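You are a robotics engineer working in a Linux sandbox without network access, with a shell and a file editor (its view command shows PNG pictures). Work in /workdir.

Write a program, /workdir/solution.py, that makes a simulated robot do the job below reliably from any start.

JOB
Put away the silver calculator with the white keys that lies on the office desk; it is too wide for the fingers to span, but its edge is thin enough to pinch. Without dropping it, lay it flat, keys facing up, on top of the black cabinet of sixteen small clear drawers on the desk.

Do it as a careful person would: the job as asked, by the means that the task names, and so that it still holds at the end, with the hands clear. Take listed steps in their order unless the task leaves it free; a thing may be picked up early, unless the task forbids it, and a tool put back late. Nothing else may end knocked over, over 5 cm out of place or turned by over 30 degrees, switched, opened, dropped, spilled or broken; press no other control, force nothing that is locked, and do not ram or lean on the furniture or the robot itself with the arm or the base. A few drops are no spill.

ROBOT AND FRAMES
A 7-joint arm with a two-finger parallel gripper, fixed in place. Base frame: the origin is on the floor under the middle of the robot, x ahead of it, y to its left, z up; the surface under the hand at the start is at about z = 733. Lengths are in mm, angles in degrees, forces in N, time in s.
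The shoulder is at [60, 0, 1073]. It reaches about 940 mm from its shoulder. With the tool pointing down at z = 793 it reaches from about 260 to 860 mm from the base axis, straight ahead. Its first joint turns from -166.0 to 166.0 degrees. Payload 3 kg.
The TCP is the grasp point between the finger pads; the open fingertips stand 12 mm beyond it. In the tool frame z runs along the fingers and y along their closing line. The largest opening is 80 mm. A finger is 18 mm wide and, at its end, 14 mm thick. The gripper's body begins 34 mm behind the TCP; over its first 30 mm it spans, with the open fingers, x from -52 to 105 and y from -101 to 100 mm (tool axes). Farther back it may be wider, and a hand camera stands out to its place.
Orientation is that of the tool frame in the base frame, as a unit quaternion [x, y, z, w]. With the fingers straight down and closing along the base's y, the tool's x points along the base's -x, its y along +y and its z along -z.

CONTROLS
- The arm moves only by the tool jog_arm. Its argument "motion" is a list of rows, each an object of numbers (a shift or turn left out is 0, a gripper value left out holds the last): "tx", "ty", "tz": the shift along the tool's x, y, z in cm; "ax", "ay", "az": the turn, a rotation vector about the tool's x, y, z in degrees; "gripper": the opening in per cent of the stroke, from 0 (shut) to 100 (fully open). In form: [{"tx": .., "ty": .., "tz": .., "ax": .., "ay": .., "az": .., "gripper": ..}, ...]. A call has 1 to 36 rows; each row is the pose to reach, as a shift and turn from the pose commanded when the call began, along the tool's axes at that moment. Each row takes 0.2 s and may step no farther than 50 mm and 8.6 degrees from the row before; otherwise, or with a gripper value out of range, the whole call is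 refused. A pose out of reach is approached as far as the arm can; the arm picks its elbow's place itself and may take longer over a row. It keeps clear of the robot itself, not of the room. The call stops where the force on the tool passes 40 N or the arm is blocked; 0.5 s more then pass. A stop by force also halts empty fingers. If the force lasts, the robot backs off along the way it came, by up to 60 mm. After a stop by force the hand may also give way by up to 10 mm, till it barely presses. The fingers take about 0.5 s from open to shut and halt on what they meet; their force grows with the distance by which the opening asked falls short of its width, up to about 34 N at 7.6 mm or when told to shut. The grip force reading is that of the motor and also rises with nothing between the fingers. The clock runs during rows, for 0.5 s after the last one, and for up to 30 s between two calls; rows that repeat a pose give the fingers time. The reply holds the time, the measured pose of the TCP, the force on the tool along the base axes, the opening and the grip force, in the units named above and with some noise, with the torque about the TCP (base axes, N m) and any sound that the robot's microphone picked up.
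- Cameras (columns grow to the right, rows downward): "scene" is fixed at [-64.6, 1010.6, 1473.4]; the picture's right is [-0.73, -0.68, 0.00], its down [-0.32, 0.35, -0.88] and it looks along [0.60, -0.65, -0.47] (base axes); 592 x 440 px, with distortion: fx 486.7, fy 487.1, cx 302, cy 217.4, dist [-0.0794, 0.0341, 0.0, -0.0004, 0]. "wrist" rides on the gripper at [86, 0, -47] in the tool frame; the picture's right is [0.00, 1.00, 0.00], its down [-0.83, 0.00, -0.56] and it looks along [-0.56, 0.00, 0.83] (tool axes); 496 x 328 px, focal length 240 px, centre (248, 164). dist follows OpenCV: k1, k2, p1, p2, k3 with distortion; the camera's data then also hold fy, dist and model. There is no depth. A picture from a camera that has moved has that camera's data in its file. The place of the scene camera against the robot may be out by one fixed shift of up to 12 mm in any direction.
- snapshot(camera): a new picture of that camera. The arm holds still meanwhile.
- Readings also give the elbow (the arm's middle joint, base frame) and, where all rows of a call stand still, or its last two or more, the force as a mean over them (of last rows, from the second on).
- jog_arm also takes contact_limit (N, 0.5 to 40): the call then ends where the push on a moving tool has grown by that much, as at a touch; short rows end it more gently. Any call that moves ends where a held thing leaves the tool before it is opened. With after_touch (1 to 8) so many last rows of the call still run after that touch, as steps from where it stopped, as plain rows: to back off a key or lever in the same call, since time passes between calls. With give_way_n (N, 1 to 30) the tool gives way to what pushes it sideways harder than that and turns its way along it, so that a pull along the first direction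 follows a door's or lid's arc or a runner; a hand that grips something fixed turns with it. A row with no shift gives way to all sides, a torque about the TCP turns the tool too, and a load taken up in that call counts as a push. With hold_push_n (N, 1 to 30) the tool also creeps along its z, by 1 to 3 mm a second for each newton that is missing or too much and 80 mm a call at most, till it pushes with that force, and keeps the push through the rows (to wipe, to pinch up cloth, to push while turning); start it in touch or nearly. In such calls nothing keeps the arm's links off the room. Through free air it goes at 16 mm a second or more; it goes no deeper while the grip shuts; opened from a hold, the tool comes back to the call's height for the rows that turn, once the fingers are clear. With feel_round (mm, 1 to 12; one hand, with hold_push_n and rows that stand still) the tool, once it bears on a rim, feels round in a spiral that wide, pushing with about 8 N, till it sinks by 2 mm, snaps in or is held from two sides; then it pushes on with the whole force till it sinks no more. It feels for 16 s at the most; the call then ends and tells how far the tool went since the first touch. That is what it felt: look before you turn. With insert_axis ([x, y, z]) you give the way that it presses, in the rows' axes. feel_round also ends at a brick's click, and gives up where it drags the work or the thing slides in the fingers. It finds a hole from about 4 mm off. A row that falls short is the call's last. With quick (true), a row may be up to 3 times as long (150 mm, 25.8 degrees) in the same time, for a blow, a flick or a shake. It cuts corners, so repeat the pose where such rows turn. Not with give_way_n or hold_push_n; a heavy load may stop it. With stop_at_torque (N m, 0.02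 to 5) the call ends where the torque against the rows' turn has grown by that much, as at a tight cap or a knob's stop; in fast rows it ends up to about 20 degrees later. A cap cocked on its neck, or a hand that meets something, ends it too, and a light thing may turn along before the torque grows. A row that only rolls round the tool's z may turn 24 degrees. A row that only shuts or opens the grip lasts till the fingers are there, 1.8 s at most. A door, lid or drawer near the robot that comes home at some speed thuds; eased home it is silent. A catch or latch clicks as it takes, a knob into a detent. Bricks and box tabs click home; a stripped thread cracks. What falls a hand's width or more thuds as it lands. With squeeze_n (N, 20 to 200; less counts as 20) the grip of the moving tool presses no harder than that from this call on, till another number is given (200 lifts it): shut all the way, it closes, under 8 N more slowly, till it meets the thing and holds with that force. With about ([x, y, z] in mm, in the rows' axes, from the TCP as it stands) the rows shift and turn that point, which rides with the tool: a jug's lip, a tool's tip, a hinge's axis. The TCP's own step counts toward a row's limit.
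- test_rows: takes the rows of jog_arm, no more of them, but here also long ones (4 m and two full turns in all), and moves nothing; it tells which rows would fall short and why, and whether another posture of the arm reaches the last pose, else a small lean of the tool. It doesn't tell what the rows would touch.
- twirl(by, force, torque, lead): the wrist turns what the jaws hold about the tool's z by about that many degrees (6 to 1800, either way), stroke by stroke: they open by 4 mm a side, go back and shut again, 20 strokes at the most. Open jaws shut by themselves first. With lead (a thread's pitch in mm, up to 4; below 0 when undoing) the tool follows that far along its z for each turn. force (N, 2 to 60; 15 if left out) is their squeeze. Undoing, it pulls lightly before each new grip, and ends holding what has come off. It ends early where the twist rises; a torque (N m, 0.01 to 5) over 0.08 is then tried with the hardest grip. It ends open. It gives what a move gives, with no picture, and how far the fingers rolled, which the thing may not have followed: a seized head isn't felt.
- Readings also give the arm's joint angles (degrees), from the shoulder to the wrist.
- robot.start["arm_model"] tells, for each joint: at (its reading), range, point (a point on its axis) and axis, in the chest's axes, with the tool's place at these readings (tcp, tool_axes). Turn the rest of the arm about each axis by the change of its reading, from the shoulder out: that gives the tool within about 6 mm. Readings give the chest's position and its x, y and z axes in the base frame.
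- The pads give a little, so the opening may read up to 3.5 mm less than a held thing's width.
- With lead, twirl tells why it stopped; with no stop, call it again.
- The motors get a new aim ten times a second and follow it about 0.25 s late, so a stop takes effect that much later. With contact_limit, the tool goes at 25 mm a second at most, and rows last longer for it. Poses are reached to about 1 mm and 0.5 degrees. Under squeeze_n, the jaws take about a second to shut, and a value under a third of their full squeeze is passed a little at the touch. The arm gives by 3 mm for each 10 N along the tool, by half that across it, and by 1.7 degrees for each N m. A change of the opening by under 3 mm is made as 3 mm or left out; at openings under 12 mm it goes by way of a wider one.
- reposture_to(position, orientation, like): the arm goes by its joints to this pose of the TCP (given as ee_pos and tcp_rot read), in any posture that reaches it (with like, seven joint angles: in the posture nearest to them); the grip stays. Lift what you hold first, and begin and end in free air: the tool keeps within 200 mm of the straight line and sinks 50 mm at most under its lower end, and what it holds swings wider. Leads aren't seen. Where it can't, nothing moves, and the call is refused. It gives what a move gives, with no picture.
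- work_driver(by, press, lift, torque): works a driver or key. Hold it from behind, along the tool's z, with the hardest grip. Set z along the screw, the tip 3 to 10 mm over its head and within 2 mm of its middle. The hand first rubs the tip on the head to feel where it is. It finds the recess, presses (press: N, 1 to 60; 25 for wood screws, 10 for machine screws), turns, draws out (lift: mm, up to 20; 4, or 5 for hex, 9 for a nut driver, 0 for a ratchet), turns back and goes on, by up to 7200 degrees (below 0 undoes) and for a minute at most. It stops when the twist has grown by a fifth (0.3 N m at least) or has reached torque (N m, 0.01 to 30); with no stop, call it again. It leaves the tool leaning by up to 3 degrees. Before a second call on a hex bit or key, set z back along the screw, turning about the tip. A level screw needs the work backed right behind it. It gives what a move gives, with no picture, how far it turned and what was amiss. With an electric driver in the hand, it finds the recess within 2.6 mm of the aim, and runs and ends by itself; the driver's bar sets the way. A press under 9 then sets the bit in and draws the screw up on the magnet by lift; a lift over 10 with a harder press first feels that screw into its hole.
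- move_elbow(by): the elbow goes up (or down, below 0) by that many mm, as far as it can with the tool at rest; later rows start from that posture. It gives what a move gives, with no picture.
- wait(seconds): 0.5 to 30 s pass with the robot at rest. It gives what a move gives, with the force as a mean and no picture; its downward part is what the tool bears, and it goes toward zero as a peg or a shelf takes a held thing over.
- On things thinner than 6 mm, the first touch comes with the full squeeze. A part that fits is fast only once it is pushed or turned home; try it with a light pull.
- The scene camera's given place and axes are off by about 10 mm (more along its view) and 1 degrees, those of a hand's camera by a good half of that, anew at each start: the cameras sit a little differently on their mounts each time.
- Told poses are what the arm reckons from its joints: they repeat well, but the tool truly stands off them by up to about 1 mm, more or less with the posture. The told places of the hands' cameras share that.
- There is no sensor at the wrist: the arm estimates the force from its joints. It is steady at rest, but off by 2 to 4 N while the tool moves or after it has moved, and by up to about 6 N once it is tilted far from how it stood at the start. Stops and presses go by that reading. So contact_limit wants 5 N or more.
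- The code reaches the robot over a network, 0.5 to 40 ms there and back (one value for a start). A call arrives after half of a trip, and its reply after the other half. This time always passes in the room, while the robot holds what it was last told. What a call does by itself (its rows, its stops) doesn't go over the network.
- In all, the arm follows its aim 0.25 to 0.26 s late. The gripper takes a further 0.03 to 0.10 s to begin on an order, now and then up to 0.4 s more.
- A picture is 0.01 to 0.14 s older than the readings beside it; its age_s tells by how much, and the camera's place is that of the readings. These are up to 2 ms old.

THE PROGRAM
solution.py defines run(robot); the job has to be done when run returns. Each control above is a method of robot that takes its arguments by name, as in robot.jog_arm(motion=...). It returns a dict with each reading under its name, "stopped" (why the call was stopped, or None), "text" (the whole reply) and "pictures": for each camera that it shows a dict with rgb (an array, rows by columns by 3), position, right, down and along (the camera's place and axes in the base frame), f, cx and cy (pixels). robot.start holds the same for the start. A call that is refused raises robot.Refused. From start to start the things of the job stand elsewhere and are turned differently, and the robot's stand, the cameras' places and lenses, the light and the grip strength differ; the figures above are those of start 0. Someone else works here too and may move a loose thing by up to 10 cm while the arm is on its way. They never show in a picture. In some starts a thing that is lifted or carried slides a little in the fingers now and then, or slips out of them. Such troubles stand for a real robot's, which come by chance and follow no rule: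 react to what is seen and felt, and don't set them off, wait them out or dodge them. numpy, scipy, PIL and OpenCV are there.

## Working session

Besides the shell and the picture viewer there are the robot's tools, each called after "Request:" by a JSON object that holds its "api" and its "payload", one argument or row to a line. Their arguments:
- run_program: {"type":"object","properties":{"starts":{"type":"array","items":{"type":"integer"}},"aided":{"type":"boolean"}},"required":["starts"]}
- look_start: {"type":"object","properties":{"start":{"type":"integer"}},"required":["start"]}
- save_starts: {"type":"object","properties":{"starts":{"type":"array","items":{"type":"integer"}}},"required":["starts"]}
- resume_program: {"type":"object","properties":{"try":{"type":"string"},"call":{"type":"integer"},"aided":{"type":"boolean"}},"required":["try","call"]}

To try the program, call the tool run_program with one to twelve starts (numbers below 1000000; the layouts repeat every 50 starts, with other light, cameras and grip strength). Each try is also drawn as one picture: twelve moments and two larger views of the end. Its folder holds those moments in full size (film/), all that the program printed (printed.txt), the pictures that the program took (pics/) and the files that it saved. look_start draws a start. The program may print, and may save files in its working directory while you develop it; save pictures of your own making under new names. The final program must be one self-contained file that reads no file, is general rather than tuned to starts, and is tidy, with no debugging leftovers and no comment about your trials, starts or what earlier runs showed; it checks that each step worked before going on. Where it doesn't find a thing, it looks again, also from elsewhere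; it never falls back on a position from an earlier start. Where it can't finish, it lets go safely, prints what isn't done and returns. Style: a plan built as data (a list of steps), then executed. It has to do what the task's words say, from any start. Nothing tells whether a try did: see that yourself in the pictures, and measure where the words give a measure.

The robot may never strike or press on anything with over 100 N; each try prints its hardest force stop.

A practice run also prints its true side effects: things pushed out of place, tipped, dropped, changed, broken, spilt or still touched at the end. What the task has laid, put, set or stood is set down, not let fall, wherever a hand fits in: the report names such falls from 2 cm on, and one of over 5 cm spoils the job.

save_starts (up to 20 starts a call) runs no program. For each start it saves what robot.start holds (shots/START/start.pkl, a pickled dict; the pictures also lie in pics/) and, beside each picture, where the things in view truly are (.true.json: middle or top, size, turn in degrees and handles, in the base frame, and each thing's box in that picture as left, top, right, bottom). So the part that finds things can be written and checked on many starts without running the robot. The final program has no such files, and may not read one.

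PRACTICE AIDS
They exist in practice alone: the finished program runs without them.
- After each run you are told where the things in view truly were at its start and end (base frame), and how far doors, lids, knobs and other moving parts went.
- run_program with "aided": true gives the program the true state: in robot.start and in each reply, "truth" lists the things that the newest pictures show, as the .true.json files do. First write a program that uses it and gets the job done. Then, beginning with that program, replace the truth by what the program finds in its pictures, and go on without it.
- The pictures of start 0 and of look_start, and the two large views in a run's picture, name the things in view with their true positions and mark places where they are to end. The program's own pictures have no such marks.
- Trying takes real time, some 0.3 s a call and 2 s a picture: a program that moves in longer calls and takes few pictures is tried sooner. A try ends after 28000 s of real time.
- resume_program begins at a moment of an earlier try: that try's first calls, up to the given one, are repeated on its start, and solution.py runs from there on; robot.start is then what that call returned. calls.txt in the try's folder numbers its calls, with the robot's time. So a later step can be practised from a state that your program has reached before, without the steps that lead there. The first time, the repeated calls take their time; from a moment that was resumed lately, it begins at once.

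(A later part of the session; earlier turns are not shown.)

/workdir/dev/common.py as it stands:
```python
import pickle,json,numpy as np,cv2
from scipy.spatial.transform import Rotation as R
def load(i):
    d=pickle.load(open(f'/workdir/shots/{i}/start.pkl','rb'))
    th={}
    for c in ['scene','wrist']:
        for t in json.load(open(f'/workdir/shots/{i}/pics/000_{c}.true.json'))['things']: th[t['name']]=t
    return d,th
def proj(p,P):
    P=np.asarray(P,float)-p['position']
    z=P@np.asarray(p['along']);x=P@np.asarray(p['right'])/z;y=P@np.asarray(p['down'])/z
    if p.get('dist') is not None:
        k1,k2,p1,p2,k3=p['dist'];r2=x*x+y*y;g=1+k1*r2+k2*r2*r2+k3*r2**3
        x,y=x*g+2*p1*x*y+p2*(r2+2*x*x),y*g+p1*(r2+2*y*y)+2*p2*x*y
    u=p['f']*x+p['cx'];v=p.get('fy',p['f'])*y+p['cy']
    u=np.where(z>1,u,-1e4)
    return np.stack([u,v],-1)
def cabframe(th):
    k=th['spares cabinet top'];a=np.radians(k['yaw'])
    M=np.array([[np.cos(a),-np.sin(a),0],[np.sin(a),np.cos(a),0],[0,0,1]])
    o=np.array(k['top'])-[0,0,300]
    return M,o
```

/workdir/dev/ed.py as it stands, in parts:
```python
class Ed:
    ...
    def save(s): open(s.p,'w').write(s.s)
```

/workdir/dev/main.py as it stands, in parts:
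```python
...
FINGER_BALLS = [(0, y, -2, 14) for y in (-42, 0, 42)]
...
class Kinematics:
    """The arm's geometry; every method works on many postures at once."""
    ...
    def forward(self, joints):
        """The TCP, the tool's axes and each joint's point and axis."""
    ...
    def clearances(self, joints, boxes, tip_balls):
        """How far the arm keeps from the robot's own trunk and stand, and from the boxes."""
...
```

```bash
cd /workdir && for s in 122 262 105 12; do echo == $s; head -30 runs/023_start$s/log.txt | cut -c1-330; done; cat dev/lg.sh
```

```text
== 122
> find the cabinet
    match cab 0.81 [150.8 894.9 727. ] -1.7
  cab err [-88.5 -11.5  -6. ] -0.7
> view the cabinet from the front
   REFUSED reposture_to it found no way there; nothing moved [ 143.4  604.3 1115.7] [136.  -1. -54. 119.   2.  42.  -8.]
   REFUSED reposture_to it found no way there; nothing moved [ 143.4  604.3 1115.7] [114.  -1. -32. 119.   3.  42.  -8.]
   REFUSED reposture_to it found no way there; nothing moved [-201.9  357.5 1405.3] [ 56. -20.  51.  79.  17. 113. 112.]
      jog_arm 4.9 [-202.1, 357.4, 1228.6] F [-0.2, 0.7, -0.4] op 80.0 0.0 q [ 56 -40  50 116  29  92 100]  
   REFUSED reposture_to it found no way there; nothing moved [ 143.4  604.3 1115.7] [114.  -1. -32. 119.   3.  42.  -8.]
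   REFUSED reposture_to it found no way there; nothing moved [ 143.4  604.3 1115.7] [136.  -1. -54. 119.   2.  42.  -8.]
   REFUSED reposture_to it found no way there; nothing moved [-202.1  357.4 1408.6] [ 56. -19.  52.  78.  17. 114. 112.]
      jog_arm 6.2 [-202.1, 357.4, 1228.5] F [0.0, 0.7, -0.5] op 80.0 0.1 q [ 56 -40  50 116  29  92 100]  
   REFUSED reposture_to it found no way there; nothing moved [ 143.4  604.3 1115.7] [114.  -1. -32. 119.   3.  42.  -8.]
   REFUSED reposture_to it found no way there; nothing moved [ 143.4  604.3 1115.7] [136.  -1. -54. 119.   2.  42.  -8.]
   REFUSED reposture_to it found no way there; nothing moved [-202.1  357.4 1408.5] [ 56. -19.  52.  78.  17. 114. 112.]
  TROUBLE the arm has no free way there
> view the cabinet from the front
   REFUSED reposture_to it found no way there; nothing moved [ 143.4  604.3 1115.7] [114.  -1. -32. 119.   3.  42.  -8.]
   REFUSED reposture_to it found no way there; nothing moved [ 143.4  604.3 1115.7] [136.  -1. -54. 119.   2.  42.  -8.]
   REFUSED reposture_to it found no way there; nothing moved [-202.1  357.4 1408.5] [ 56. -19.  52.  78.  17. 114. 112.]
      jog_arm 8.0 [-202.1, 357.4, 1228.5] F [-0.1, 0.6, -0.4] op 80.0 0.0 q [ 56 -40  50 116  29  92 100]  
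   REFUSED reposture_to it found no way there; nothing moved [ 143.4  604.3 1115.7] [114.  -1. -32. 119.   3.  42.  -8.]
   REFUSED reposture_to it found no way there; nothing moved [ 143.4  604.3 1115.7] [136.  -1. -54. 119.   2.  42.  -8.]
   REFUSED reposture_to it found no way there; nothing moved [-202.1  357.4 1408.5] [ 56. -19.  52.  78.  17. 114. 112.]
      jog_arm 9.3 [-202.1, 357.4, 1228.5] F [-0.2, 0.6, -0.4] op 80.0 0.0 q [ 56 -40  50 116  29  92 100]  
   REFUSED reposture_to it found no way there; nothing moved [ 143.4  604.3 1115.7] [114.  -1. -32. 119.   3.  42.  -8.]
   REFUSED reposture_to it found no way there; nothing moved [ 143.4  604.3 1115.7] [136.  -1. -54. 119.   2.  42.  -8.]
   REFUSED reposture_to it found no way there; nothing moved [-202.1  357.4 1408.5] [ 56. -19.  52.  78.  17. 114. 112.]
  TROUBLE the arm has no free way there
> view the cabinet from the front
== 262
> find the cabinet
    match cab 0.84 [144.6 891.9 727.5] 0.8
  cab err [-89.6   0.3   0.5] -1.2
> view the cabinet from the front
   REFUSED reposture_to it found no way there; nothing moved [ 150.1  600.7 1116.4] [114.  -1. -33. 119.   4.  42. -12.]
   REFUSED reposture_to it found no way there; nothing moved [ 150.1  600.7 1116.4] [136.  -2. -54. 119.   3.  42. -12.]
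   REFUSED reposture_to it found no way there; nothing moved [-127.3  288.  1412.2] [ 63. -35.  32.  92.  20. 118.  99.]
      jog_arm 5.5 [-192.3, 388.2, 1264.1] F [-0.4, 0.7, -1.0] op 80.0 0.0 q [ 43 -39  54 106  31  98  96]  
   REFUSED reposture_to it found no way there; nothing moved [ 150.1  600.7 1116.4] [ 95.  -1. -14. 119.   5.  42. -13.]
   REFUSED reposture_to it found no way there; nothing moved [ 150.1  600.7 1116.4] [136.  -2. -54. 119.   3.  42. -12.]
   REFUSED reposture_to it found no way there; nothing moved [-126.9  287.6 1444.1] [ 62. -31.  33.  83.  19. 122. 101.]
      jog_arm 6.9 [-192.2, 388.3, 1263.9] F [-0.4, 0.7, -1.0] op 80.0 0.1 q [ 43 -39  54 106  31  98  96]  
   REFUSED reposture_to it found no way there; nothing moved [ 150.1  600.7 1116.4] [ 95.  -1. -14. 119.   5.  42. -13.]
   REFUSED reposture_to it found no way there; nothing moved [ 150.1  600.7 1116.4] [136.  -2. -54. 119.   3.  42. -12.]
   REFUSED reposture_to it found no way there; nothing moved [-126.8  287.7 1443.9] [ 62. -31.  33.  83.  19. 122. 101.]
  TROUBLE the arm has no free way there
> view the cabinet from the front
   REFUSED reposture_to it found no way there; nothing moved [ 150.1  600.7 1116.4] [ 95.  -1. -14. 119.   5.  42. -13.]
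   REFUSED reposture_to it found no way there; nothing moved [ 150.1  600.7 1116.4] [136.  -2. -54. 119.   3.  42. -12.]
   REFUSED reposture_to it found no way there; nothing moved [-126.8  287.7 1443.9] [ 62. -31.  33.  83.  19. 122. 101.]
      jog_arm 8.9 [-192.2, 388.3, 1263.9] F [-0.4, 0.7, -1.0] op 80.0 0.1 q [ 43 -39  54 106  31  98  96]  
   REFUSED reposture_to it found no way there; nothing moved [ 150.1  600.7 1116.4] [ 95.  -1. -14. 119.   5.  42. -13.]
   REFUSED reposture_to it found no way there; nothing moved [ 150.1  600.7 1116.4] [136.  -2. -54. 119.   3.  42. -12.]
   REFUSED reposture_to it found no way there; nothing moved [-126.8  287.7 1443.9] [ 62. -31.  33.  83.  19. 122. 101.]
      jog_arm 10.3 [-192.3, 388.3, 1263.9] F [-0.4, 0.7, -1.1] op 80.0 0.0 q [ 43 -39  54 106  31  98  96]  
   REFUSED reposture_to it found no way there; nothing moved [ 150.1  600.7 1116.4] [ 95.  -1. -14. 119.   5.  42. -13.]
   REFUSED reposture_to it found no way there; nothing moved [ 150.1  600.7 1116.4] [136.  -2. -54. 119.   3.  42. -12.]
   REFUSED reposture_to it found no way there; nothing moved [-126.9  287.7 1443.9] [ 62. -31.  33.  83.  19. 122. 101.]
  TROUBLE the arm has no free way there
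> view the cabinet from the front
== 105
> find the cabinet
    match cab 0.82 [148.4 883.  735.2] 1.6
  cab err [-97.5  -2.4   4.8] -0.4
> view the cabinet from the front
   REFUSED reposture_to it found no way there; nothing moved [ 157.5  591.9 1123.8] [113.  -3. -33. 120.   3.  43. -14.]
   REFUSED reposture_to it found no way there; nothing moved [ 157.5  591.9 1123.8] [135.  -4. -54. 120.   1.  43. -12.]
   REFUSED reposture_to it found no way there; nothing moved [-194.4  361.1 1408. ] [ 55. -19.  51.  78.  16. 114. 111.]
      jog_arm 6.0 [-193.6, 360.9, 1248.3] F [-0.2, -0.3, 0.7] op 80.0 0.0 q [ 24 -68  50 109  52 116  78]  
   REFUSED reposture_to it found no way there; nothing moved [ 157.5  591.9 1123.8] [135.  -4. -54. 120.   1.  43. -12.]
   REFUSED reposture_to it found no way there; nothing moved [ 157.5  591.9 1123.8] [113.  -3. -33. 120.   3.  43. -14.]
   REFUSED reposture_to it found no way there; nothing moved [-193.6  360.9 1428.3] [ 52. -16.  55.  72.  15. 117. 113.]
      jog_arm 7.4 [-193.6, 360.9, 1248.4] F [-0.1, -0.2, 0.7] op 80.0 0.0 q [ 24 -68  50 109  52 116  78]  
   REFUSED reposture_to it found no way there; nothing moved [ 157.5  591.9 1123.8] [135.  -4. -54. 120.   1.  43. -12.]
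   REFUSED reposture_to it found no way there; nothing moved [ 157.5  591.9 1123.8] [113.  -3. -33. 120.   3.  43. -14.]
   REFUSED reposture_to it found no way there; nothing moved [-193.6  360.9 1428.4] [ 52. -16.  55.  72.  15. 117. 113.]
  TROUBLE the arm has no free way there
> view the cabinet from the front
   REFUSED reposture_to it found no way there; nothing moved [ 157.5  591.9 1123.8] [135.  -4. -54. 120.   1.  43. -12.]
   REFUSED reposture_to it found no way there; nothing moved [ 157.5  591.9 1123.8] [113.  -3. -33. 120.   3.  43. -14.]
   REFUSED reposture_to it found no way there; nothing moved [-193.6  360.9 1428.4] [ 52. -16.  55.  72.  15. 117. 113.]
      jog_arm 9.3 [-193.6, 360.9, 1248.3] F [-0.2, -0.3, 0.7] op 80.0 0.1 q [ 24 -68  50 109  52 116  78]  
   REFUSED reposture_to it found no way there; nothing moved [ 157.5  591.9 1123.8] [135.  -4. -54. 120.   1.  43. -12.]
   REFUSED reposture_to it found no way there; nothing moved [ 157.5  591.9 1123.8] [113.  -3. -33. 120.   3.  43. -14.]
   REFUSED reposture_to it found no way there; nothing moved [-193.6  360.9 1428.3] [ 52. -16.  55.  72.  15. 117. 113.]
      jog_arm 10.7 [-193.6, 360.9, 1248.3] F [-0.1, -0.3, 0.7] op 80.0 0.1 q [ 24 -68  50 109  52 116  78]  
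   REFUSED reposture_to it found no way there; nothing moved [ 157.5  591.9 1123.8] [135.  -4. -54. 120.   1.  43. -12.]
   REFUSED reposture_to it found no way there; nothing moved [ 157.5  591.9 1123.8] [113.  -3. -33. 120.   3.  43. -14.]
   REFUSED reposture_to it found no way there; nothing moved [-193.6  360.9 1428.3] [ 52. -16.  55.  72.  15. 117. 113.]
  TROUBLE the arm has no free way there
> view the cabinet from the front
== 12
> find the cabinet
    match cab 0.91 [ 53.9 897.5 725.4] 1.4
  cab err [ 0.9 -6.6 -2.4] -0.6
> view the cabinet from the front
   REFUSED reposture_to it found no way there; nothing moved [  62.1  606.6 1114. ] [118.  -1. -29. 120.   0.  41.  -2.]
   REFUSED reposture_to it found no way there; nothing moved [  61.1  646.  1147.5] [102.   9. -13.  98.   3.  63.  -3.]
   REFUSED reposture_to it found no way there; nothing moved [-202.1  305.  1412.3] [ 66. -26.  41.  84.  19. 115. 112.]
      jog_arm 6.4 [-280.9, 395.4, 1332.7] F [-1.3, 1.8, 0.4] op 80.1 0.2 q [ 10 -58  55  77  60 126  93]  
   REFUSED reposture_to it found no way there; nothing moved [  62.1  606.6 1114. ] [ 98.  -1.  -8. 120.   1.  41.  -2.]
   REFUSED reposture_to it found no way there; nothing moved [  62.1  606.6 1114. ] [118.  -1. -29. 120.   0.  41.  -2.]
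   REFUSED reposture_to it found no way there; nothing moved [-202.5  304.5 1392.7] [ 64. -30.  41.  89.  21. 113. 110.]
      jog_arm 8.0 [-280.7, 395.8, 1387.1] F [-1.7, 1.6, -0.3] op 80.1 0.1 q [  2 -50  59  60  60 131  99]  
   REFUSED reposture_to it found no way there; nothing moved [  62.1  606.6 1114. ] [ 49.  -1.  40. 120.   2.  41.  -3.]
   REFUSED reposture_to it found no way there; nothing moved [  62.1  606.6 1114. ] [ 98.  -1.  -8. 120.   1.  41.  -2.]
  TROUBLE the arm has no free way there
> view the cabinet from the front
   REFUSED reposture_to it found no way there; nothing moved [  62.1  606.6 1114. ] [ 49.  -1.  40. 120.   2.  41.  -3.]
      reposture_to 14.2 [62.1, 606.4, 1113.7] F [-1.5, 1.8, -0.2] op 80.1 0.1 q [ 90  -1  -1 120   1  41  -2]  
    match cab 0.93 [ 52.1 896.5 721.4] 1.5
> find the calculator
      reposture_to 20.4 [141.3, 523.6, 1094.6] F [-1.2, 4.2, -0.9] op 80.1 0.0 q [ 84  19  -3  87   1 108  -1]  
    match calc 0.94 [-12.4 511.7 722.3] 19.4
  calc err [-4.4  2.7 -0.7] 0.4 true in cab [ -70.5 -385.7   11.6] 17
> calibrate the hand camera
      reposture_to 24.9 [-47.9, 487.2, 866.0] F [-0.4, 0.4, -0.5] op 80.1 0.0 q [100  12   2 138  -1  30  70]  
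      reposture_to 29.3 [-13.6, 556.8, 866.4] F [-2.4, 2.2, -2.3] op 80.1 0.0 q [106  38 -10  93   5  84  -4]  
      reposture_to 33.5 [30.2, 498.3, 866.2] F [-1.2, 1.8, -0.4] op 80.1 0.2 q [ 95  12  -2 138   1  30 -70]  
  mount [-0.94, 0.6, -1.75, 0.33, -0.36, 0.13] 0.15
  calc err [-0.5  0.4  1. ] 0.2 true in cab [ -70.5 -385.7   11.6] 17
> measure the cabinet
#!/bin/bash
if [ -n "$3" ]; then R="/$2/,/$3/p"; else R="/$2/,\$p"; fi
sed -n "$R" runs/$1/log.txt | tr -s ' ' | sed 's/reposture_to/rep/;s/jog_arm/jog/' | cut -c1-${W:-170}
```

```bash
cd /workdir && python3 - <<'EOF'
import pickle,glob,numpy as np,os
rows=[]
for d in sorted(glob.glob('shots/*'),key=lambda s:int(s.split('/')[1])):
    s=pickle.load(open(d+'/start.pkl','rb'))
    p=s['ee_pos']
    if p[0]<50: print(d, np.round(p), np.round(s['joint angles']).astype(int), np.round(s['tcp_rot'],2), s['elbow'])
EOF
ls runs | tr '\n' ' '; cat dev/first.py | head -40
```

```text
shots/12 [-280.  396. 1232.] [ 35 -42  68 100  38  97 102] [-0.  1.  0.  0.] [-137.0, -46.1, 1329.0]
shots/13 [ -42.  390. 1266.] [ 74 -30  22 117  11  91  94] [0. 1. 0. 0.] [5.0, -78.9, 1385.2]
shots/16 [-127.  487. 1268.] [ 66  -8  41  97   5  90 107] [0. 1. 0. 0.] [17.0, 37.0, 1395.0]
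shots/22 [-169.  459. 1214.] [101  -9  14 108   2  81 115] [-0.  1. -0.  0.] [33.9, 25.1, 1398.0]
shots/24 [ -39.  457. 1276.] [ 49 -23  42 105  15  92  89] [-0.  1.  0.  0.] [-23.9, -13.0, 1388.2]
shots/25 [  44.  434. 1211.] [ 65 -25  22 122   9  82  84] [ 0.  1.  0. -0.] [5.9, -44.9, 1391.9]
shots/31 [-107.  474. 1216.] [ 57 -16  45 109  12  82 100] [0. 1. 0. 0.] [-7.0, 4.0, 1393.0]
shots/56 [-185.  387. 1229.] [ 46 -41  54 113  32  93  94] [0. 1. 0. 0.] [-106.9, -76.1, 1342.8]
shots/66 [ -68.  405. 1275.] [ 82 -25  20 112   8  91 100] [-0.  1.  0.  0.] [24.1, -55.9, 1392.9]
shots/72 [-248.  417. 1187.] [ 31 -48  68 107  44  94  93] [0. 1. 0. 0.] [-163.9, -46.0, 1307.0]
shots/81 [ -24.  393. 1232.] [ 66 -32  27 123  14  87  88] [0. 1. 0. 0.] [-18.0, -82.8, 1378.9]
shots/83 [  45.  485. 1280.] [ 44 -17  40 101  11  92  83] [ 0.  1.  0. -0.] [2.1, 16.9, 1394.1]
shots/105 [-194.  361. 1228.] [ 55 -40  50 116  29  92  99] [ 0.  1. -0.  0.] [-82.9, -96.0, 1350.9]
shots/122 [-202.  358. 1225.] [ 56 -40  50 116  30  92 100] [ 0.  1. -0. -0.] [-82.0, -98.0, 1349.9]
shots/124 [ -68.  552. 1322.] [107   6  -4  73   0 100 103] [0. 1. 0. 0.] [32.0, 113.1, 1378.0]
shots/128 [  36.  432. 1246.] [ 66 -24  21 116   9  87  85] [-0.  1.  0.  0.] [8.1, -42.9, 1392.9]
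shots/129 [-146.  384. 1275.] [ 44 -41  49 109  30 100  90] [0. 1. 0. 0.] [-102.0, -70.9, 1347.8]
shots/131 [ -86.  553. 1289.] [111   5  -7  80   1  95 104] [0. 1. 0. 0.] [30.1, 105.1, 1381.2]
shots/133 [-121.  506. 1228.] [ 33 -14  69 100  13  85 100] [-0.  1.  0.  0.] [-22.0, 39.1, 1387.1]
shots/162 [  39.  373. 1311.] [ 89 -30   3 113   2  97  91] [-0.  1.  0.  0.] [54.0, -86.1, 1387.9]
shots/262 [-193.  388. 1232.] [ 46 -40  55 112  32  94  96] [ 0.  1. -0.  0.] [-104.1, -72.0, 1346.1]
shots/312 [ -93.  476. 1208.] [ 54 -17  47 110  13  82  98] [ 0.  1. -0.  0.] [-12.2, 4.1, 1392.0]
002_start1 004_start0 005_start0 005_start1 006_start0 007_start1 008_start1 008_start11 009_start0 009_start1 009_start2 009_start3 009_start4 009_start5 009_start6 009_start7 010_start0 010_start1 010_start10 010_start12 010_start13 010_start7 010_start8 010_start9 011_start12 012_start12 012_start14 012_start15 012_start16 012_start17 012_start18 012_start19 012_start20 012_start21 012_start22 013_start20 014_start12 014_start23 014_start24 014_start25 014_start26 014_start27 015_start23 015_start26 015_start28 015_start29 015_start30 015_start73 016_start11 016_start31 016_start32 016_start33 017_start34 017_start57 017_start59 017_start62 017_start68 017_start70 022_start111 022_start126 022_start160 022_start212 022_start58 022_start62 023_start105 023_start12 023_start122 023_start127 023_start262 023_start58 023_start59 023_start69 023_start7 import os; os.environ['OMP_NUM_THREADS']=os.environ['OPENBLAS_NUM_THREADS']='1'
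import sys; sys.path.insert(0,'dev')
from common import load
from main import *
from multiprocessing import Pool
class F:
    def __init__(s,d): s.start=d
    def wait(s,**k): return s.start
    def snapshot(s,**k): return s.start
def one(i):
    d,th=load(i); a=Arm(F(d)); m=search_cabinet(a.wrist_view(),ROUGH_DESK_LEVEL); k=th['spares cabinet top']
    h=search_calculator(a.scene_view(),ROUGH_DESK_LEVEL*UP,900) if m.score<.75 else None
    c=th.get('calculator')
    return i,round(m.score,2),round(np.linalg.norm(m.frame.origin+300*UP-k['top'])),round(abs(wrap(m.frame.yaw-k['yaw'])),1),h and round(h.score,2),h and c and round(np.linalg.norm(h.frame.origin-c['centre']))
if __name__=='__main__':
    R=Pool(2).map(one,[i for i in sorted(map(int,os.listdir('shots'))) if i>=50])
    G=[r for r in R if r[1]>.75]
    print(len(R),len(G),'worst accepted',[tuple(map(float,r[:4])) for r in sorted(G,key=lambda r:-r[2])[:5]])
    for r in R:
        if r[1]<=.75: print(*r,end=' | ')
```

View /workdir/runs/023_start122/film.png

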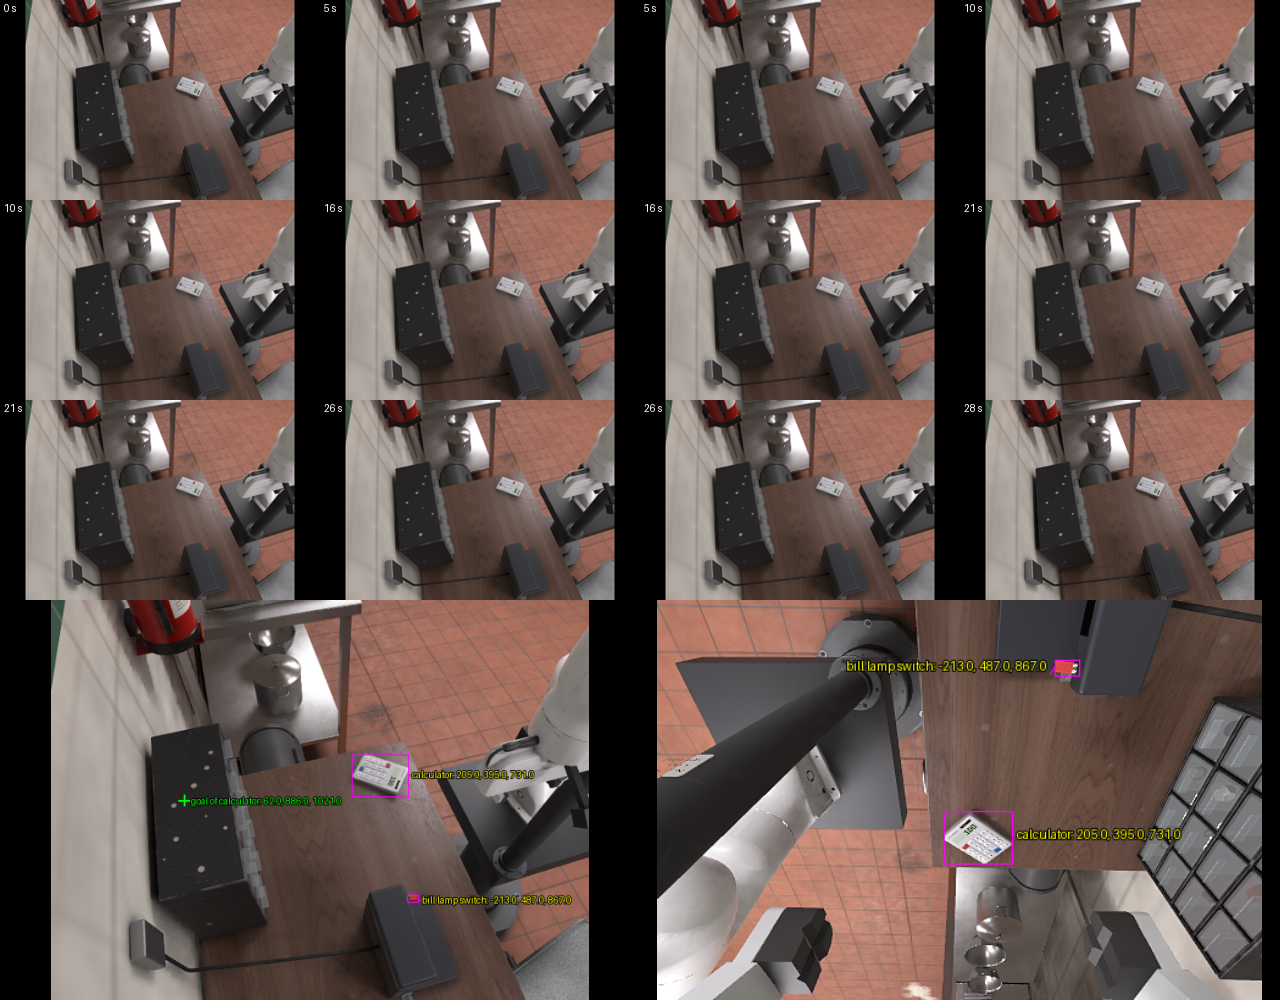

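```bash
cd /workdir && python3 - <<'EOF'
import sys; sys.path.insert(0,'dev')
import pickle,glob,numpy as np
from main import *
np.set_printoptions(suppress=True,precision=0,linewidth=200)
for i in (12,56,72,105,122,129,262,22,16):
    s=pickle.load(open(f'shots/{i}/start.pkl','rb')); K=Kinematics(s)
    q=np.array([s['joint angles']]); tcp,tool,P,A=K.forward(q)
    e,w=P[0,3],P[0,4]
    t=(182-e[1])/(w[1]-e[1])
    print(i,tcp[0],'elbow',e,'wrist',w,'at y=182',e+t*(w-e),'own',K.clearances(q,[],FINGER_BALLS)[0], 'scene cam',s['pictures']['scene']['position'])
from PIL import Image
ims=[Image.open(glob.glob(f'shots/{i}/pics/*{c}.png')[0]).resize((592,440)) for i in (122,105,262) for c in ('scene','wrist')]
M=Image.new('RGB',(592*2,440*3))
for k,im in enumerate(ims): M.paste(im,(592*(k%2),440*(k//2)))
M.save('/tmp/m.png')
EOF
cat runs/023_start122/calls.txt | head -12 | cut -c1-400; grep -n "REFUSED" runs/0{10,11,12,14}_start12/log.txt | cut -c1-200| head -20; W=200 dev/lg.sh 014_start12 '> find the cab' '> calib'
```

```text
12 [-280.  396. 1232.] elbow [-137.  -46. 1329.] wrist [-262.  310. 1439.] at y=182 [-217.  182. 1400.] own [-19.] scene cam [ 442.  146. 1545.]
56 [-185.  387. 1229.] elbow [-107.  -75. 1343.] wrist [-179.  299. 1436.] at y=182 [-156.  182. 1407.] own [-65.] scene cam [ 671.  247. 1530.]
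72 [-248.  417. 1186.] elbow [-164.  -46. 1306.] wrist [-243.  329. 1393.] at y=182 [-212.  182. 1359.] own [-22.] scene cam [ 569.  800. 1682.]
105 [-194.  361. 1227.] elbow [ -83.  -96. 1350.] wrist [-181.  274. 1435.] at y=182 [-156.  182. 1414.] own [-63.] scene cam [ 630.  750. 1657.]
122 [-202.  357. 1225.] elbow [ -82.  -99. 1350.] wrist [-186.  271. 1433.] at y=182 [-161.  182. 1413.] own [-65.] scene cam [-443.  732. 1725.]
129 [-146.  384. 1275.] elbow [-102.  -71. 1347.] wrist [-145.  296. 1481.] at y=182 [-132.  182. 1440.] own [-30.] scene cam [ 514.    4. 1438.]
262 [-193.  388. 1232.] elbow [-104.  -72. 1346.] wrist [-185.  301. 1439.] at y=182 [-159.  182. 1409.] own [-62.] scene cam [ 516.  628. 1703.]
22 [-169.  459. 1213.] elbow [  34.   25. 1398.] wrist [-132.  379. 1421.] at y=182 [ -39.  182. 1408.] own [28.] scene cam [ 638.  289. 1641.]
16 [-127.  487. 1267.] elbow [  17.   37. 1395.] wrist [-102.  403. 1474.] at y=182 [ -30.  182. 1426.] own [42.] scene cam [ 790.  565. 1570.]
1 1.0 s wait
2 1.0 s snapshot
3 4.9 s jog_arm
4 6.2 s jog_arm
5 8.0 s jog_arm
6 9.3 s jog_arm
7 11.2 s jog_arm
8 12.5 s jog_arm
9 14.3 s jog_arm
10 15.6 s jog_arm
11 17.5 s jog_arm
12 18.7 s jog_arm
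runs/012_start12/log.txt:5:   REFUSED reposture_to it found no way there; nothing moved [ 142.4  524.6 1098.7] [ 96.  20. -18.  87.   4. 108.  -4.]
runs/012_start12/log.txt:6:   REFUSED reposture_to it found no way there; nothing moved [ 142.4  524.6 1098.7] [ 54.  22.  33.  86.  -8. 109.   7.]
runs/012_start12/log.txt:7:   REFUSED reposture_to it found no way there; nothing moved [-202.1  305.  1412.3] [ 64. -27.  42.  84.  20. 116. 111.]
runs/012_start12/log.txt:8:   REFUSED reposture_to it found no way there; nothing moved [ 142.4  524.6 1098.7] [125.  30. -57.  86.  17. 111. -15.]
runs/012_start12/log.txt:9:   REFUSED reposture_to it found no way there; nothing moved [-332.5  456.7 1292.3] [  98.   77.  142.   65. -102.  142. -197.]
runs/012_start12/log.txt:10:   REFUSED reposture_to it found no way there; nothing moved [-202.1  305.  1412.3] [  69.   58.  142.   78.  -54.  140. -180.]
runs/012_start12/log.txt:13:   REFUSED reposture_to it found no way there; nothing moved [ 160.8  516.9 1098.7] [ 83.  17. -10.  91.  13. 106.  16.]
runs/012_start12/log.txt:14:   REFUSED reposture_to it found no way there; nothing moved [ 160.8  516.9 1098.7] [ 64.  17.  12.  91.   8. 105.  20.]
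runs/012_start12/log.txt:15:   REFUSED reposture_to it found no way there; nothing moved [-202.1  305.  1412.3] [  46.   43.  134.   81.  -37.  125. -194.]
runs/012_start12/log.txt:16:   REFUSED reposture_to it found no way there; nothing moved [ 142.4  524.6 1098.7] [ 36.  30.  58.  86. -17. 111.  16.]
runs/012_start12/log.txt:17:   REFUSED reposture_to it found no way there; nothing moved [-332.5  456.7 1292.3] [  98.   77.  142.   65. -102.  142. -197.]
runs/012_start12/log.txt:18:   REFUSED reposture_to it found no way there; nothing moved [-202.1  305.  1412.3] [  69.   58.  142.   78.  -54.  140. -180.]
runs/012_start12/log.txt:21:   REFUSED reposture_to it found no way there; nothing moved [ 160.8  516.9 1098.7] [109.  21. -41.  90.  20. 108.  10.]
runs/012_start12/log.txt:22:   REFUSED reposture_to it found no way there; nothing moved [ 142.4  524.6 1098.7] [ 27.  45.  78.  84. -30. 117.  27.]
runs/012_start12/log.txt:23:   REFUSED reposture_to it found no way there; nothing moved [-202.1  305.  1412.3] [ 64. -27.  42.  84.  20. 116. 111.]
runs/012_start12/log.txt:24:   REFUSED reposture_to it found no way there; nothing moved [ 177.5  495.  1098.7] [ 95.   7. -29. 106.  26.  94.  39.]
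runs/012_start12/log.txt:25:   REFUSED reposture_to it found no way there; nothing moved [-202.1  305.  1292.3] [ 65. -41.  41. 111.  26. 101. 104.]
runs/012_start12/log.txt:26:   REFUSED reposture_to it found no way there; nothing moved [-202.1  305.  1412.3] [  46.   43.  134.   81.  -37.  125. -194.]
runs/012_start12/log.txt:29:   REFUSED reposture_to it found no way there; nothing moved [ 177.5  495.  1098.7] [ 73.   6.  -6. 106.  24.  93.  41.]
runs/012_start12/log.txt:30:   REFUSED reposture_to it found no way there; nothing moved [ 122.6  523.8 1098.7] [ 79.  17.  10.  90. -13. 106. -17.]
> find the cabinet
 match cab 0.91 [ 53.9 897.5 725.4] 1.4
 cab err [ 0.9 -6.6 -2.4] -0.6
> find the calculator
 REFUSED rep it found no way there; nothing moved [ 142.4 524.6 1098.7] [ 96. 20. -18. 87. 4. 108. -4.]
 REFUSED rep it found no way there; nothing moved [ 142.4 524.6 1098.7] [125. 30. -57. 86. 17. 111. -15.]
 REFUSED rep it found no way there; nothing moved [-202.1 305. 1412.3] [ 64. -27. 42. 84. 20. 116. 111.]
 jog 6.5 [-280.4, 396.0, 1332.2] F [-1.4, 1.9, 1.0] op 80.1 0.2 q [ 10 -58 55 77 60 126 92] 
 REFUSED rep it found no way there; nothing moved [ 142.4 524.6 1098.7] [ 83. 19. -3. 87. 1. 108. -1.]
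 REFUSED rep it found no way there; nothing moved [ 142.4 524.6 1098.7] [ 54. 22. 33. 86. -8. 109. 7.]
 REFUSED rep it found no way there; nothing moved [-202.2 305. 1392.2] [ 64. -30. 41. 89. 21. 113. 110.]
 jog 8.2 [-280.8, 395.7, 1387.3] F [-1.3, 1.4, -0.5] op 80.1 0.1 q [ 2 -50 59 60 60 131 99] 
 REFUSED rep it found no way there; nothing moved [ 142.4 524.6 1098.7] [ 54. 22. 33. 86. -8. 109. 7.]
 REFUSED rep it found no way there; nothing moved [ 142.4 524.6 1098.7] [ 36. 30. 58. 86. -17. 111. 16.]
 TROUBLE the arm has no free way there
> find the calculator
 rep 12.7 [142.5, 524.6, 1098.5] F [-0.7, 3.6, -2.0] op 80.1 0.1 q [ 55 22 32 86 -8 109 7] 
 match calc 0.94 [-12.5 511.8 722. ] 19.4
 calc err [-4.5 2.8 -1. ] 0.4 true in cab [ -71.6 -386.9 7.6] 18
> calibrate the hand cameragrep: runs/011_start12/log.txt: No such file or directory
```

View /tmp/m.png

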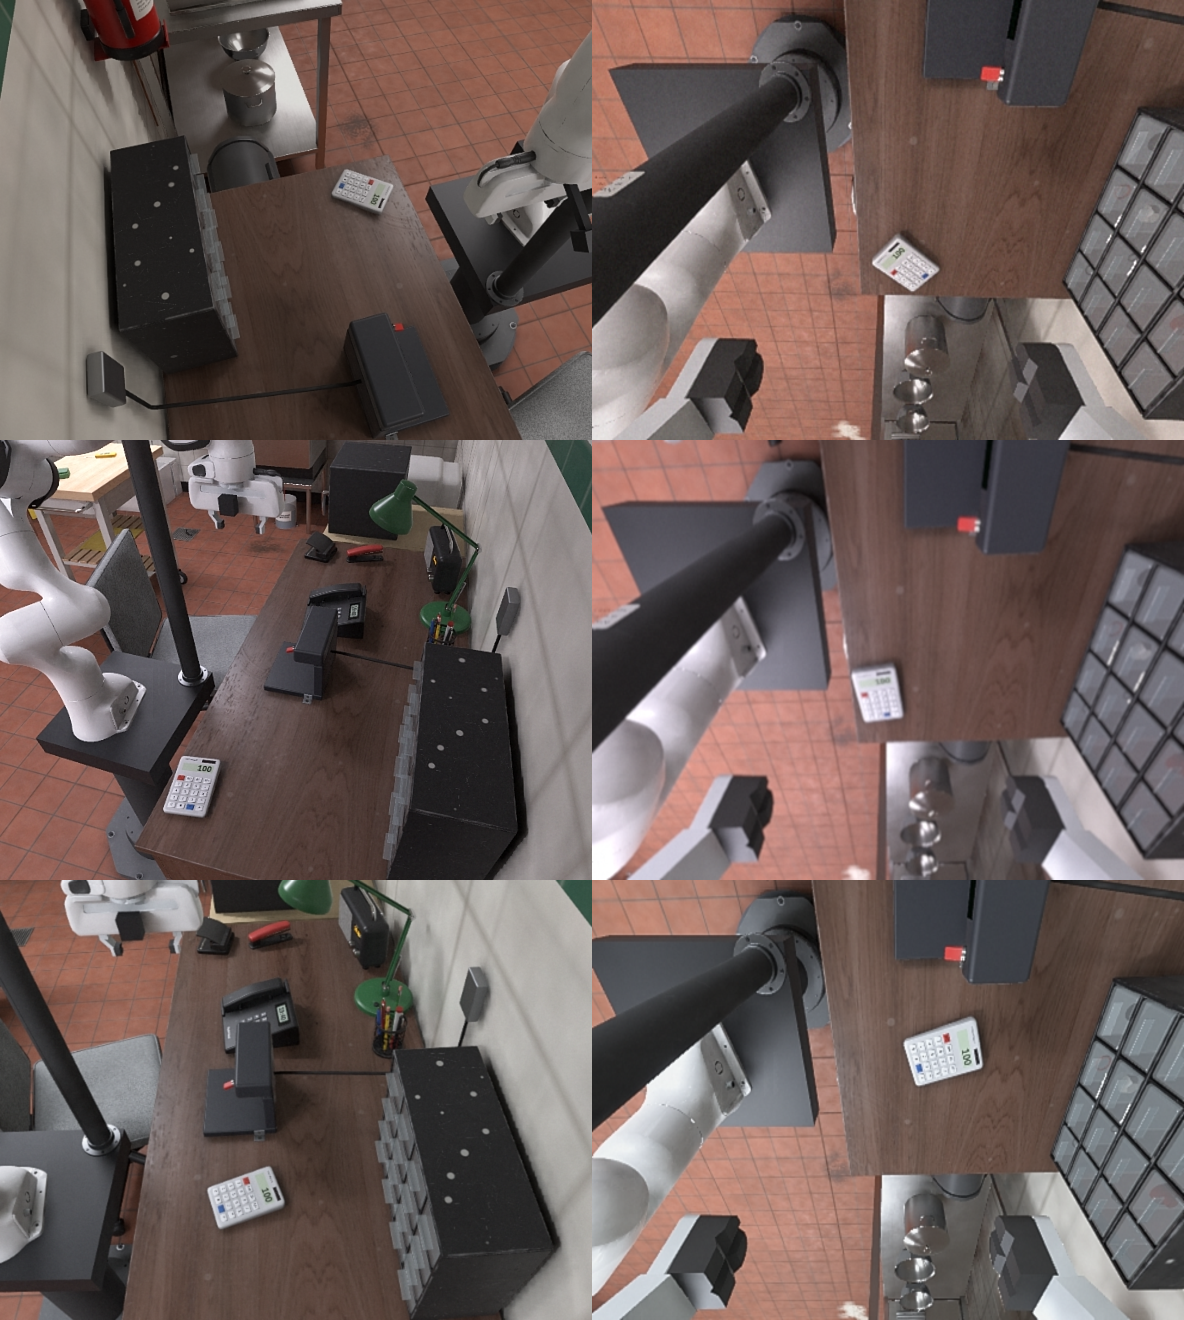

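```bash
cd /workdir && cat > dev/mast.py <<'EOF'
import sys; sys.path.insert(0,'dev')
import pickle,glob,numpy as np
from main import *
np.set_printoptions(suppress=True,precision=0,linewidth=200)
BALLS=[(0,30,50),(0,82,50),(0,-9,50),(220,0,55),(180,52,40),(140,80,26),(110,85,26),(80,90,26),(50,95,26),(290,0,55),(330,0,55)]
def gaps(K,q,sign,top=1425):
    tcp,tool,P,A=K.forward(q)
    C=np.stack([P[:,4]-b*A[:,4]+sign*s*A[:,5] for b,s,r in BALLS],1); R=np.array([r for *_,r in BALLS])
    d=np.maximum(0,np.linalg.norm(C[...,:2]-[-168,182],axis=2)-24); h=np.maximum(0,C[...,2]-top)
    return np.hypot(d,h)-R
if __name__=='__main__':
  for i in (12,56,72,105,122,129,262):
    s=pickle.load(open(f'shots/{i}/start.pkl','rb')); K=Kinematics(s)
    q=np.array([s['joint angles']])
    print(i,gaps(K,q,1)[0],gaps(K,q,-1)[0])
  print('stalls')
  for q in ([56,-40,50,116,29,92,100],[43,-39,54,106,31,98,96],[24,-68,50,109,52,116,78],[10,-58,55,77,60,126,93],[2,-50,59,60,60,131,99],[56,-20,51,79,17,113,112],[63,-35,32,92,20,118,99],[52,-16,55,72,15,117,113]):
    q=np.array([q],float); print(q,gaps(K,q,1)[0],gaps(K,q,-1)[0])
EOF
python3 dev/mast.py; grep -rn "1425" dev/*.py | grep -v main | head; ls dev; sed -n 1,200p dev/sim.py
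```

```text
12 [101. 134.  82.  21.  60.  97. 106. 120. 138.  79. 116.] [ 76.  72.  90.  21. -27. -26. -10.  19.  49.  79. 116.]
56 [ 49.  71.  45.  23.  18.  35.  38.  50.  69.  93. 133.] [ 48.  69.  45.  23.  15.  31.  33.  46.  65.  93. 133.]
72 [105. 138.  87.  16.  57.  97. 107. 122. 140.  74. 111.] [ 81.  78.  95.  16. -32. -26.  -5.  25.  55.  74. 111.]
105 [ 24.  50.  21.  48.  36.  42.  35.  40.  54. 117. 157.] [ 25.  52.  20.  48.  38.  44.  38.  43.  56. 117. 157.]
122 [ 23.  51.  17.  50.  41.  47.  40.  44.  56. 120. 160.] [ 21.  46.  18.  50.  38.  41.  34.  38.  51. 120. 160.]
129 [ 56.  68.  60.  30.  13.  24.  28.  41.  61.  95. 134.] [ 66.  92.  57.  30.  40.  63.  67.  78.  95.  95. 134.]
262 [ 52.  75.  47.  21.  19.  37.  41.  54.  73.  91. 131.] [ 49.  69.  48.  21.  12.  28.  31.  45.  65.  91. 131.]
stalls
[[ 56. -40.  50. 116.  29.  92. 100.]] [ 22.  51.  16.  51.  42.  48.  41.  45.  57. 121. 161.] [ 20.  45.  17.  51.  38.  41.  34.  37.  50. 121. 161.]
[[ 43. -39.  54. 106.  31.  98.  96.]] [ 63.  82.  60.  18.  16.  37.  43.  57.  77.  86. 125.] [ 63.  83.  60.  18.  18.  40.  46.  60.  79.  86. 125.]
[[ 24. -68.  50. 109.  52. 116.  78.]] [ 54.  95.  30.  52.  75.  98.  98. 102. 112. 109. 144.] [ 21.  18.  40.  52.  16.  -3. -22. -20.   1. 109. 144.]
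[[ 10. -58.  55.  77.  60. 126.  93.]] [147. 181. 127.  33.  90. 135. 148. 164. 184.  67.  92.] [119. 107. 136.  33. -10.   7.  28.  54.  82.  67.  92.]
[[  2. -50.  59.  60.  60. 131.  99.]] [179. 205. 166.   9.  79. 134. 153. 175. 199.  31.  54.] [161. 156. 171.   9.  10.  51.  76. 104. 132.  31.  54.]
[[ 56. -20.  51.  79.  17. 113. 112.]] [146. 151. 150.  83.  88. 110. 119. 132. 147. 118. 147.] [154. 172. 147.  83. 107. 137. 146. 158. 174. 118. 147.]
[[ 63. -35.  32.  92.  20. 118.  99.]] [142. 142. 147. 134. 123. 129. 129. 134. 144. 178. 208.] [152. 174. 143. 134. 152. 172. 173. 179. 188. 178. 208.]
[[ 52. -16.  55.  72.  15. 117. 113.]] [169. 170. 174.  89.  96. 121. 134. 148. 164. 116. 141.] [179. 198. 171.  89. 122. 156. 168. 182. 199. 116. 141.]
dev/mast.py:6:def gaps(K,q,sign,top=1425):
aided1.py
base.py
close_dbg.py
common.py
drags.py
ed.py
edge2_dbg.py
edge_dbg.py
fake.py
first.py
kin.py
lg.sh
like_dbg.py
main.py
main_v1.py
main_v2.py
main_v3.py
main_v4.py
main_v5.py
main_v6.py
main_v7.py
mast.py
match_dbg.py
mont.py
motion.py
scores.py
sim.py
stands.py
vision.py
wrap.py
"""offline kinematic rehearsal of the whole plan on random stands"""
import os; os.environ['OMP_NUM_THREADS']=os.environ['OPENBLAS_NUM_THREADS']='1'
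import sys,time,io,contextlib; sys.path.insert(0,'dev')
from common import load
import main; from main import *
from multiprocessing import Pool
np.set_printoptions(suppress=True,precision=0,linewidth=200)
class Fake:
    class Refused(Exception): pass
    def __init__(s,d): s.start=d; s.r=dict(d,stopped=None); s.K=Kinematics(d); s.ev=[]; s.gap=(999,''); s.own=(999,'')
    def step(s):
        f=sys._getframe()
        while f.f_back.f_code.co_name!='run': f=f.f_back
        return f.f_code.co_name
    def track(s,Q):
        if s.r['joint angles'] is s.start['joint angles']: return
        j=s.job; own,room=s.K.clearances(np.array(Q),j.obstacles()[3:8],LOAD_BALLS if j.arm.holding else FINGER_BALLS)
        s.gap=min(s.gap,(round(room.min()),s.step())); s.own=min(s.own,(round(own.min()),s.step()))
    def reposture_to(s,position,like,orientation):
        if s.K.clearances(np.array([like]),[],FINGER_BALLS)[0][0]<-8 or like[3]>164:
            s.ev.append('R:'+s.step()+(str(np.array(position))+str(np.array(like)) if os.environ.get('V') else '')); raise s.Refused()
        s.track(np.linspace(s.r['joint angles'],like,12)[1:])
        s.r=dict(s.r); s.r.update({'ee_pos':position,'tcp_rot':orientation,'joint angles':like,'stopped':None}); return s.r
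    def wait(s,**k): return s.r
    def snapshot(s,**k): return s.r
    def jog_arm(s,motion,**k):
        if 'gripper' in motion[0]:
            o=motion[-1]['gripper']*.8
            s.r=dict(s.r,opening=16 if o<1 and s.step()=='pinch' else o); return s.r
        P=s.job.arm.pose; q=np.array([s.r['joint angles']],float); K=s.K; Q=[]; stop=None
        for m in motion:
            p=P.position+P.axes@[m['tx'],m['ty'],m['tz']]*10; A=P.axes@Rotation.from_rotvec([m['ax'],m['ay'],m['az']],degrees=True).as_matrix()
            for _ in range(8):
                tcp,tool,pts,ax=K.forward(q); err=np.r_[(p-tcp[0])/300,Rotation.from_matrix(A@tool[0].T).as_rotvec()]
                if np.linalg.norm(err)<5e-4: break
                J=np.c_[np.cross(ax[0],tcp-pts[0])/300,ax[0]]
                q=np.clip(q+np.degrees(J@np.linalg.solve(J.T@J+1e-3*np.eye(6),err)),K.low+2,K.high-2)
            Q.append(q[0])
            if np.linalg.norm(err)>0.01: s.ev.append('short:'+s.step()+str(q[0].astype(int))); break
        s.track(Q)
        if k.get('contact_limit')==5: stop='touch'
        s.r=dict(s.r); s.r.update({'ee_pos':tcp[0],'tcp_rot':Rotation.from_matrix(tool[0]).as_quat(),'joint angles':q[0],'stopped':stop}); return s.r
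J0=Job
class SimJob(J0):
    def __init__(s,r):
        J0.__init__(s,r); r.job=s; s.true=r.calc; s.cabinet=c=r.cab; s.front=c.at(260,-610); s.end=c.at(260,-610,turn=90); s.n=0
    def sighted(s,view,centre,radius):
        ok=abs(centre[2]-s.true.origin[2])<50
        if ok: s.calculator=s.true
        return ok
    def confirm_unmoved(s): s.true=s.next; s.n+=1
    def drag(s,goal): s.next=goal; J0.drag(s,goal)
    def push(s,goal,pitches):
        s.next=Frame(goal.to_base([goal.to_local(s.true.origin)[0],0,0]),s.true.yaw-wrap(s.true.yaw-goal.yaw,90)); J0.push(s,goal,pitches)
    def let_go(s,*a): J0.let_go(s,*a); s.true=s.calculator
main.Job=SimJob
def case(seed):
    if seed<1000:
        d,th=load(seed); k=th['spares cabinet top']; c=th['calculator']
        cab=Frame(np.array(k['top'])-300*UP,k['yaw']); return d,cab,Frame([*c['centre'][:2],cab.origin[2]],c['yaw'])
    rng=np.random.default_rng(seed); d,_=load(17)
    while 1:
        sh=np.array([rng.uniform(-280,640),rng.uniform(-920,-480),0]); B=Frame(sh,rng.choice([0,45,90,135,180])+rng.uniform(-6,6)).at(-60,0)
        pl=B.to_base([(x,y,0) for x in np.linspace(-210,180,9) for y in np.linspace(-140,230,9)])
        gap=np.hypot(np.maximum(pl[:,0]-260,0),np.maximum(-610-pl[:,1],0)).min()
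        p=np.array([rng.uniform(-110,195),rng.uniform(-550,-240),0])
        az=[wrap(bearing(t-sh)-B.yaw) for t in (p,np.zeros(3))]
        if 55<gap<170 and np.linalg.norm(sh)<920 and 280<np.linalg.norm(p-sh)<650 and -70<min(az) and max(az)<100: break
    cab=Frame(B.to_local([0,0,rng.uniform(720,742)]),-B.yaw)
    return d,cab,cab.at(*p,turn=rng.uniform(-180,180))
def one(seed):
    try: d,cab,calc=case(seed)
    except KeyError: return None
    r=Fake(d); r.cab,r.calc=cab,calc; t=time.time()
    main.fit_mount=lambda v,f:(np.ones(6)*1e-6,f[-1],0); main.search_cabinet=main.align=lambda *a,**k:Match(1,cab)
    main.find_desk_corner=lambda *a:(r.job.front,r.job.end)
    with contextlib.redirect_stdout(io.StringIO()) as o: main.run(r)
    j=r.job; out=o.getvalue().strip().split('\n'); ev={e:r.ev.count(e) for e in r.ev}
    bad=len(out)>1 or ev or r.gap[0]<10 or r.own[0]<0 or j.pitch>15
    return out[-1].startswith('The'),bool(bad),f"{seed} sh{cab.to_local(r.K.shoulder)[:2]} {-cab.yaw:.0f} b{j.berth and cab.to_local(j.berth.origin)[:2]} {j.roll} p{j.pitch} land {j.landing and j.landing[1]} n{j.n} room{r.gap} own{r.own} {ev} {time.time()-t:.0f}s "+' | '.join(x[:75] for x in dict.fromkeys(out[:-1]))
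if __name__=='__main__':
    seeds=eval(sys.argv[1]); R=[r for r in Pool(2).map(one,seeds,1) if r]
    print(len(R),'done',sum(r[0] for r in R))
    for r in R:
        if r[1] or len(seeds)<8: print('ok ' if r[0] else 'BAD',r[2])
```

```bash
cd /workdir && python3 - <<'EOF'
import sys; sys.path.insert(0,'dev')
from mast import *
for i in (12,56,72,105,122,129,262):
    s=pickle.load(open(f'shots/{i}/start.pkl','rb')); K=Kinematics(s)
    q=np.array(s['joint angles'])
    a=q.copy(); a[3]=55
    b=a.copy(); b[:3]=[90,-15,0]; b[4:6]=[0,120]
    print(i,q)
    for u,v in ((q,a),(a,b)):
        Q=np.linspace(u,v,12); T=K.forward(Q)[0]
        line=np.linalg.norm(np.cross(T-T[0],(T[-1]-T[0])/np.linalg.norm(T[-1]-T[0])),axis=1).max()
        print('   ',gaps(K,Q,1).min(1),T[-1],round(line),T[:,2].min().round())
print(K.low,K.high)
EOF
```

```text
12 [ 35. -42.  68. 100.  38.  97. 102.]
    [ 21.  31.  42.  53.  65.  77.  90. 102. 115. 127. 140. 152.] [-468.  254. 1490.] 34 1232.0
    [152. 161. 172. 183. 194. 204. 212. 220. 226. 226. 225. 222.] [  60.  335. 1582.] 106 1490.0
56 [ 46. -41.  54. 113.  32.  93.  94.]
    [ 18.  33.  45.  60.  76.  92. 109. 125. 142. 159. 175. 191.] [-404.  216. 1588.] 58 1229.0
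    [191. 198. 205. 212. 218. 223. 228. 231. 232. 230. 226. 222.] [  60.  335. 1582.] 79 1582.0
72 [ 31. -48.  68. 107.  44.  94.  93.]
    [ 16.  28.  41.  54.  67.  81.  94. 108. 122. 136. 150. 164.] [-509.  260. 1458.] 47 1186.0
    [164. 171. 180. 191. 202. 211. 220. 227. 232. 232. 228. 222.] [  60.  335. 1582.] 137 1458.0
105 [ 55. -40.  50. 116.  29.  92.  99.]
    [ 21.  22.  38.  60.  86. 113. 137. 155. 173. 190. 207. 224.] [-390.  165. 1623.] 65 1227.0
    [224. 226. 228. 230. 232. 234. 235. 236. 235. 231. 227. 222.] [  60.  335. 1582.] 64 1582.0
122 [ 56. -40.  50. 116.  30.  92. 100.]
    [ 17.  19.  36.  59.  85. 113. 140. 158. 176. 194. 211. 228.] [-396.  156. 1622.] 66 1225.0
    [228. 229. 230. 232. 233. 234. 235. 236. 235. 231. 227. 222.] [  60.  335. 1582.] 64 1582.0
129 [ 44. -41.  49. 109.  30. 100.  90.]
    [ 13.  33.  52.  66.  81.  96. 111. 126. 141. 157. 172. 186.] [-343.  235. 1598.] 48 1275.0
    [186. 195. 204. 212. 219. 225. 230. 234. 233. 231. 227. 222.] [  60.  335. 1582.] 75 1582.0
262 [ 46. -40.  55. 112.  32.  94.  96.]
    [ 19.  31.  44.  58.  74.  90. 106. 123. 139. 155. 171. 187.] [-402.  221. 1587.] 55 1232.0
    [187. 194. 201. 208. 215. 220. 225. 229. 231. 228. 226. 222.] [  60.  335. 1582.] 76 1582.0
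[-164.  -99. -164.    6. -164.  -33. -209.] [164.  99. 164. 169. 164. 179. 119.]
```

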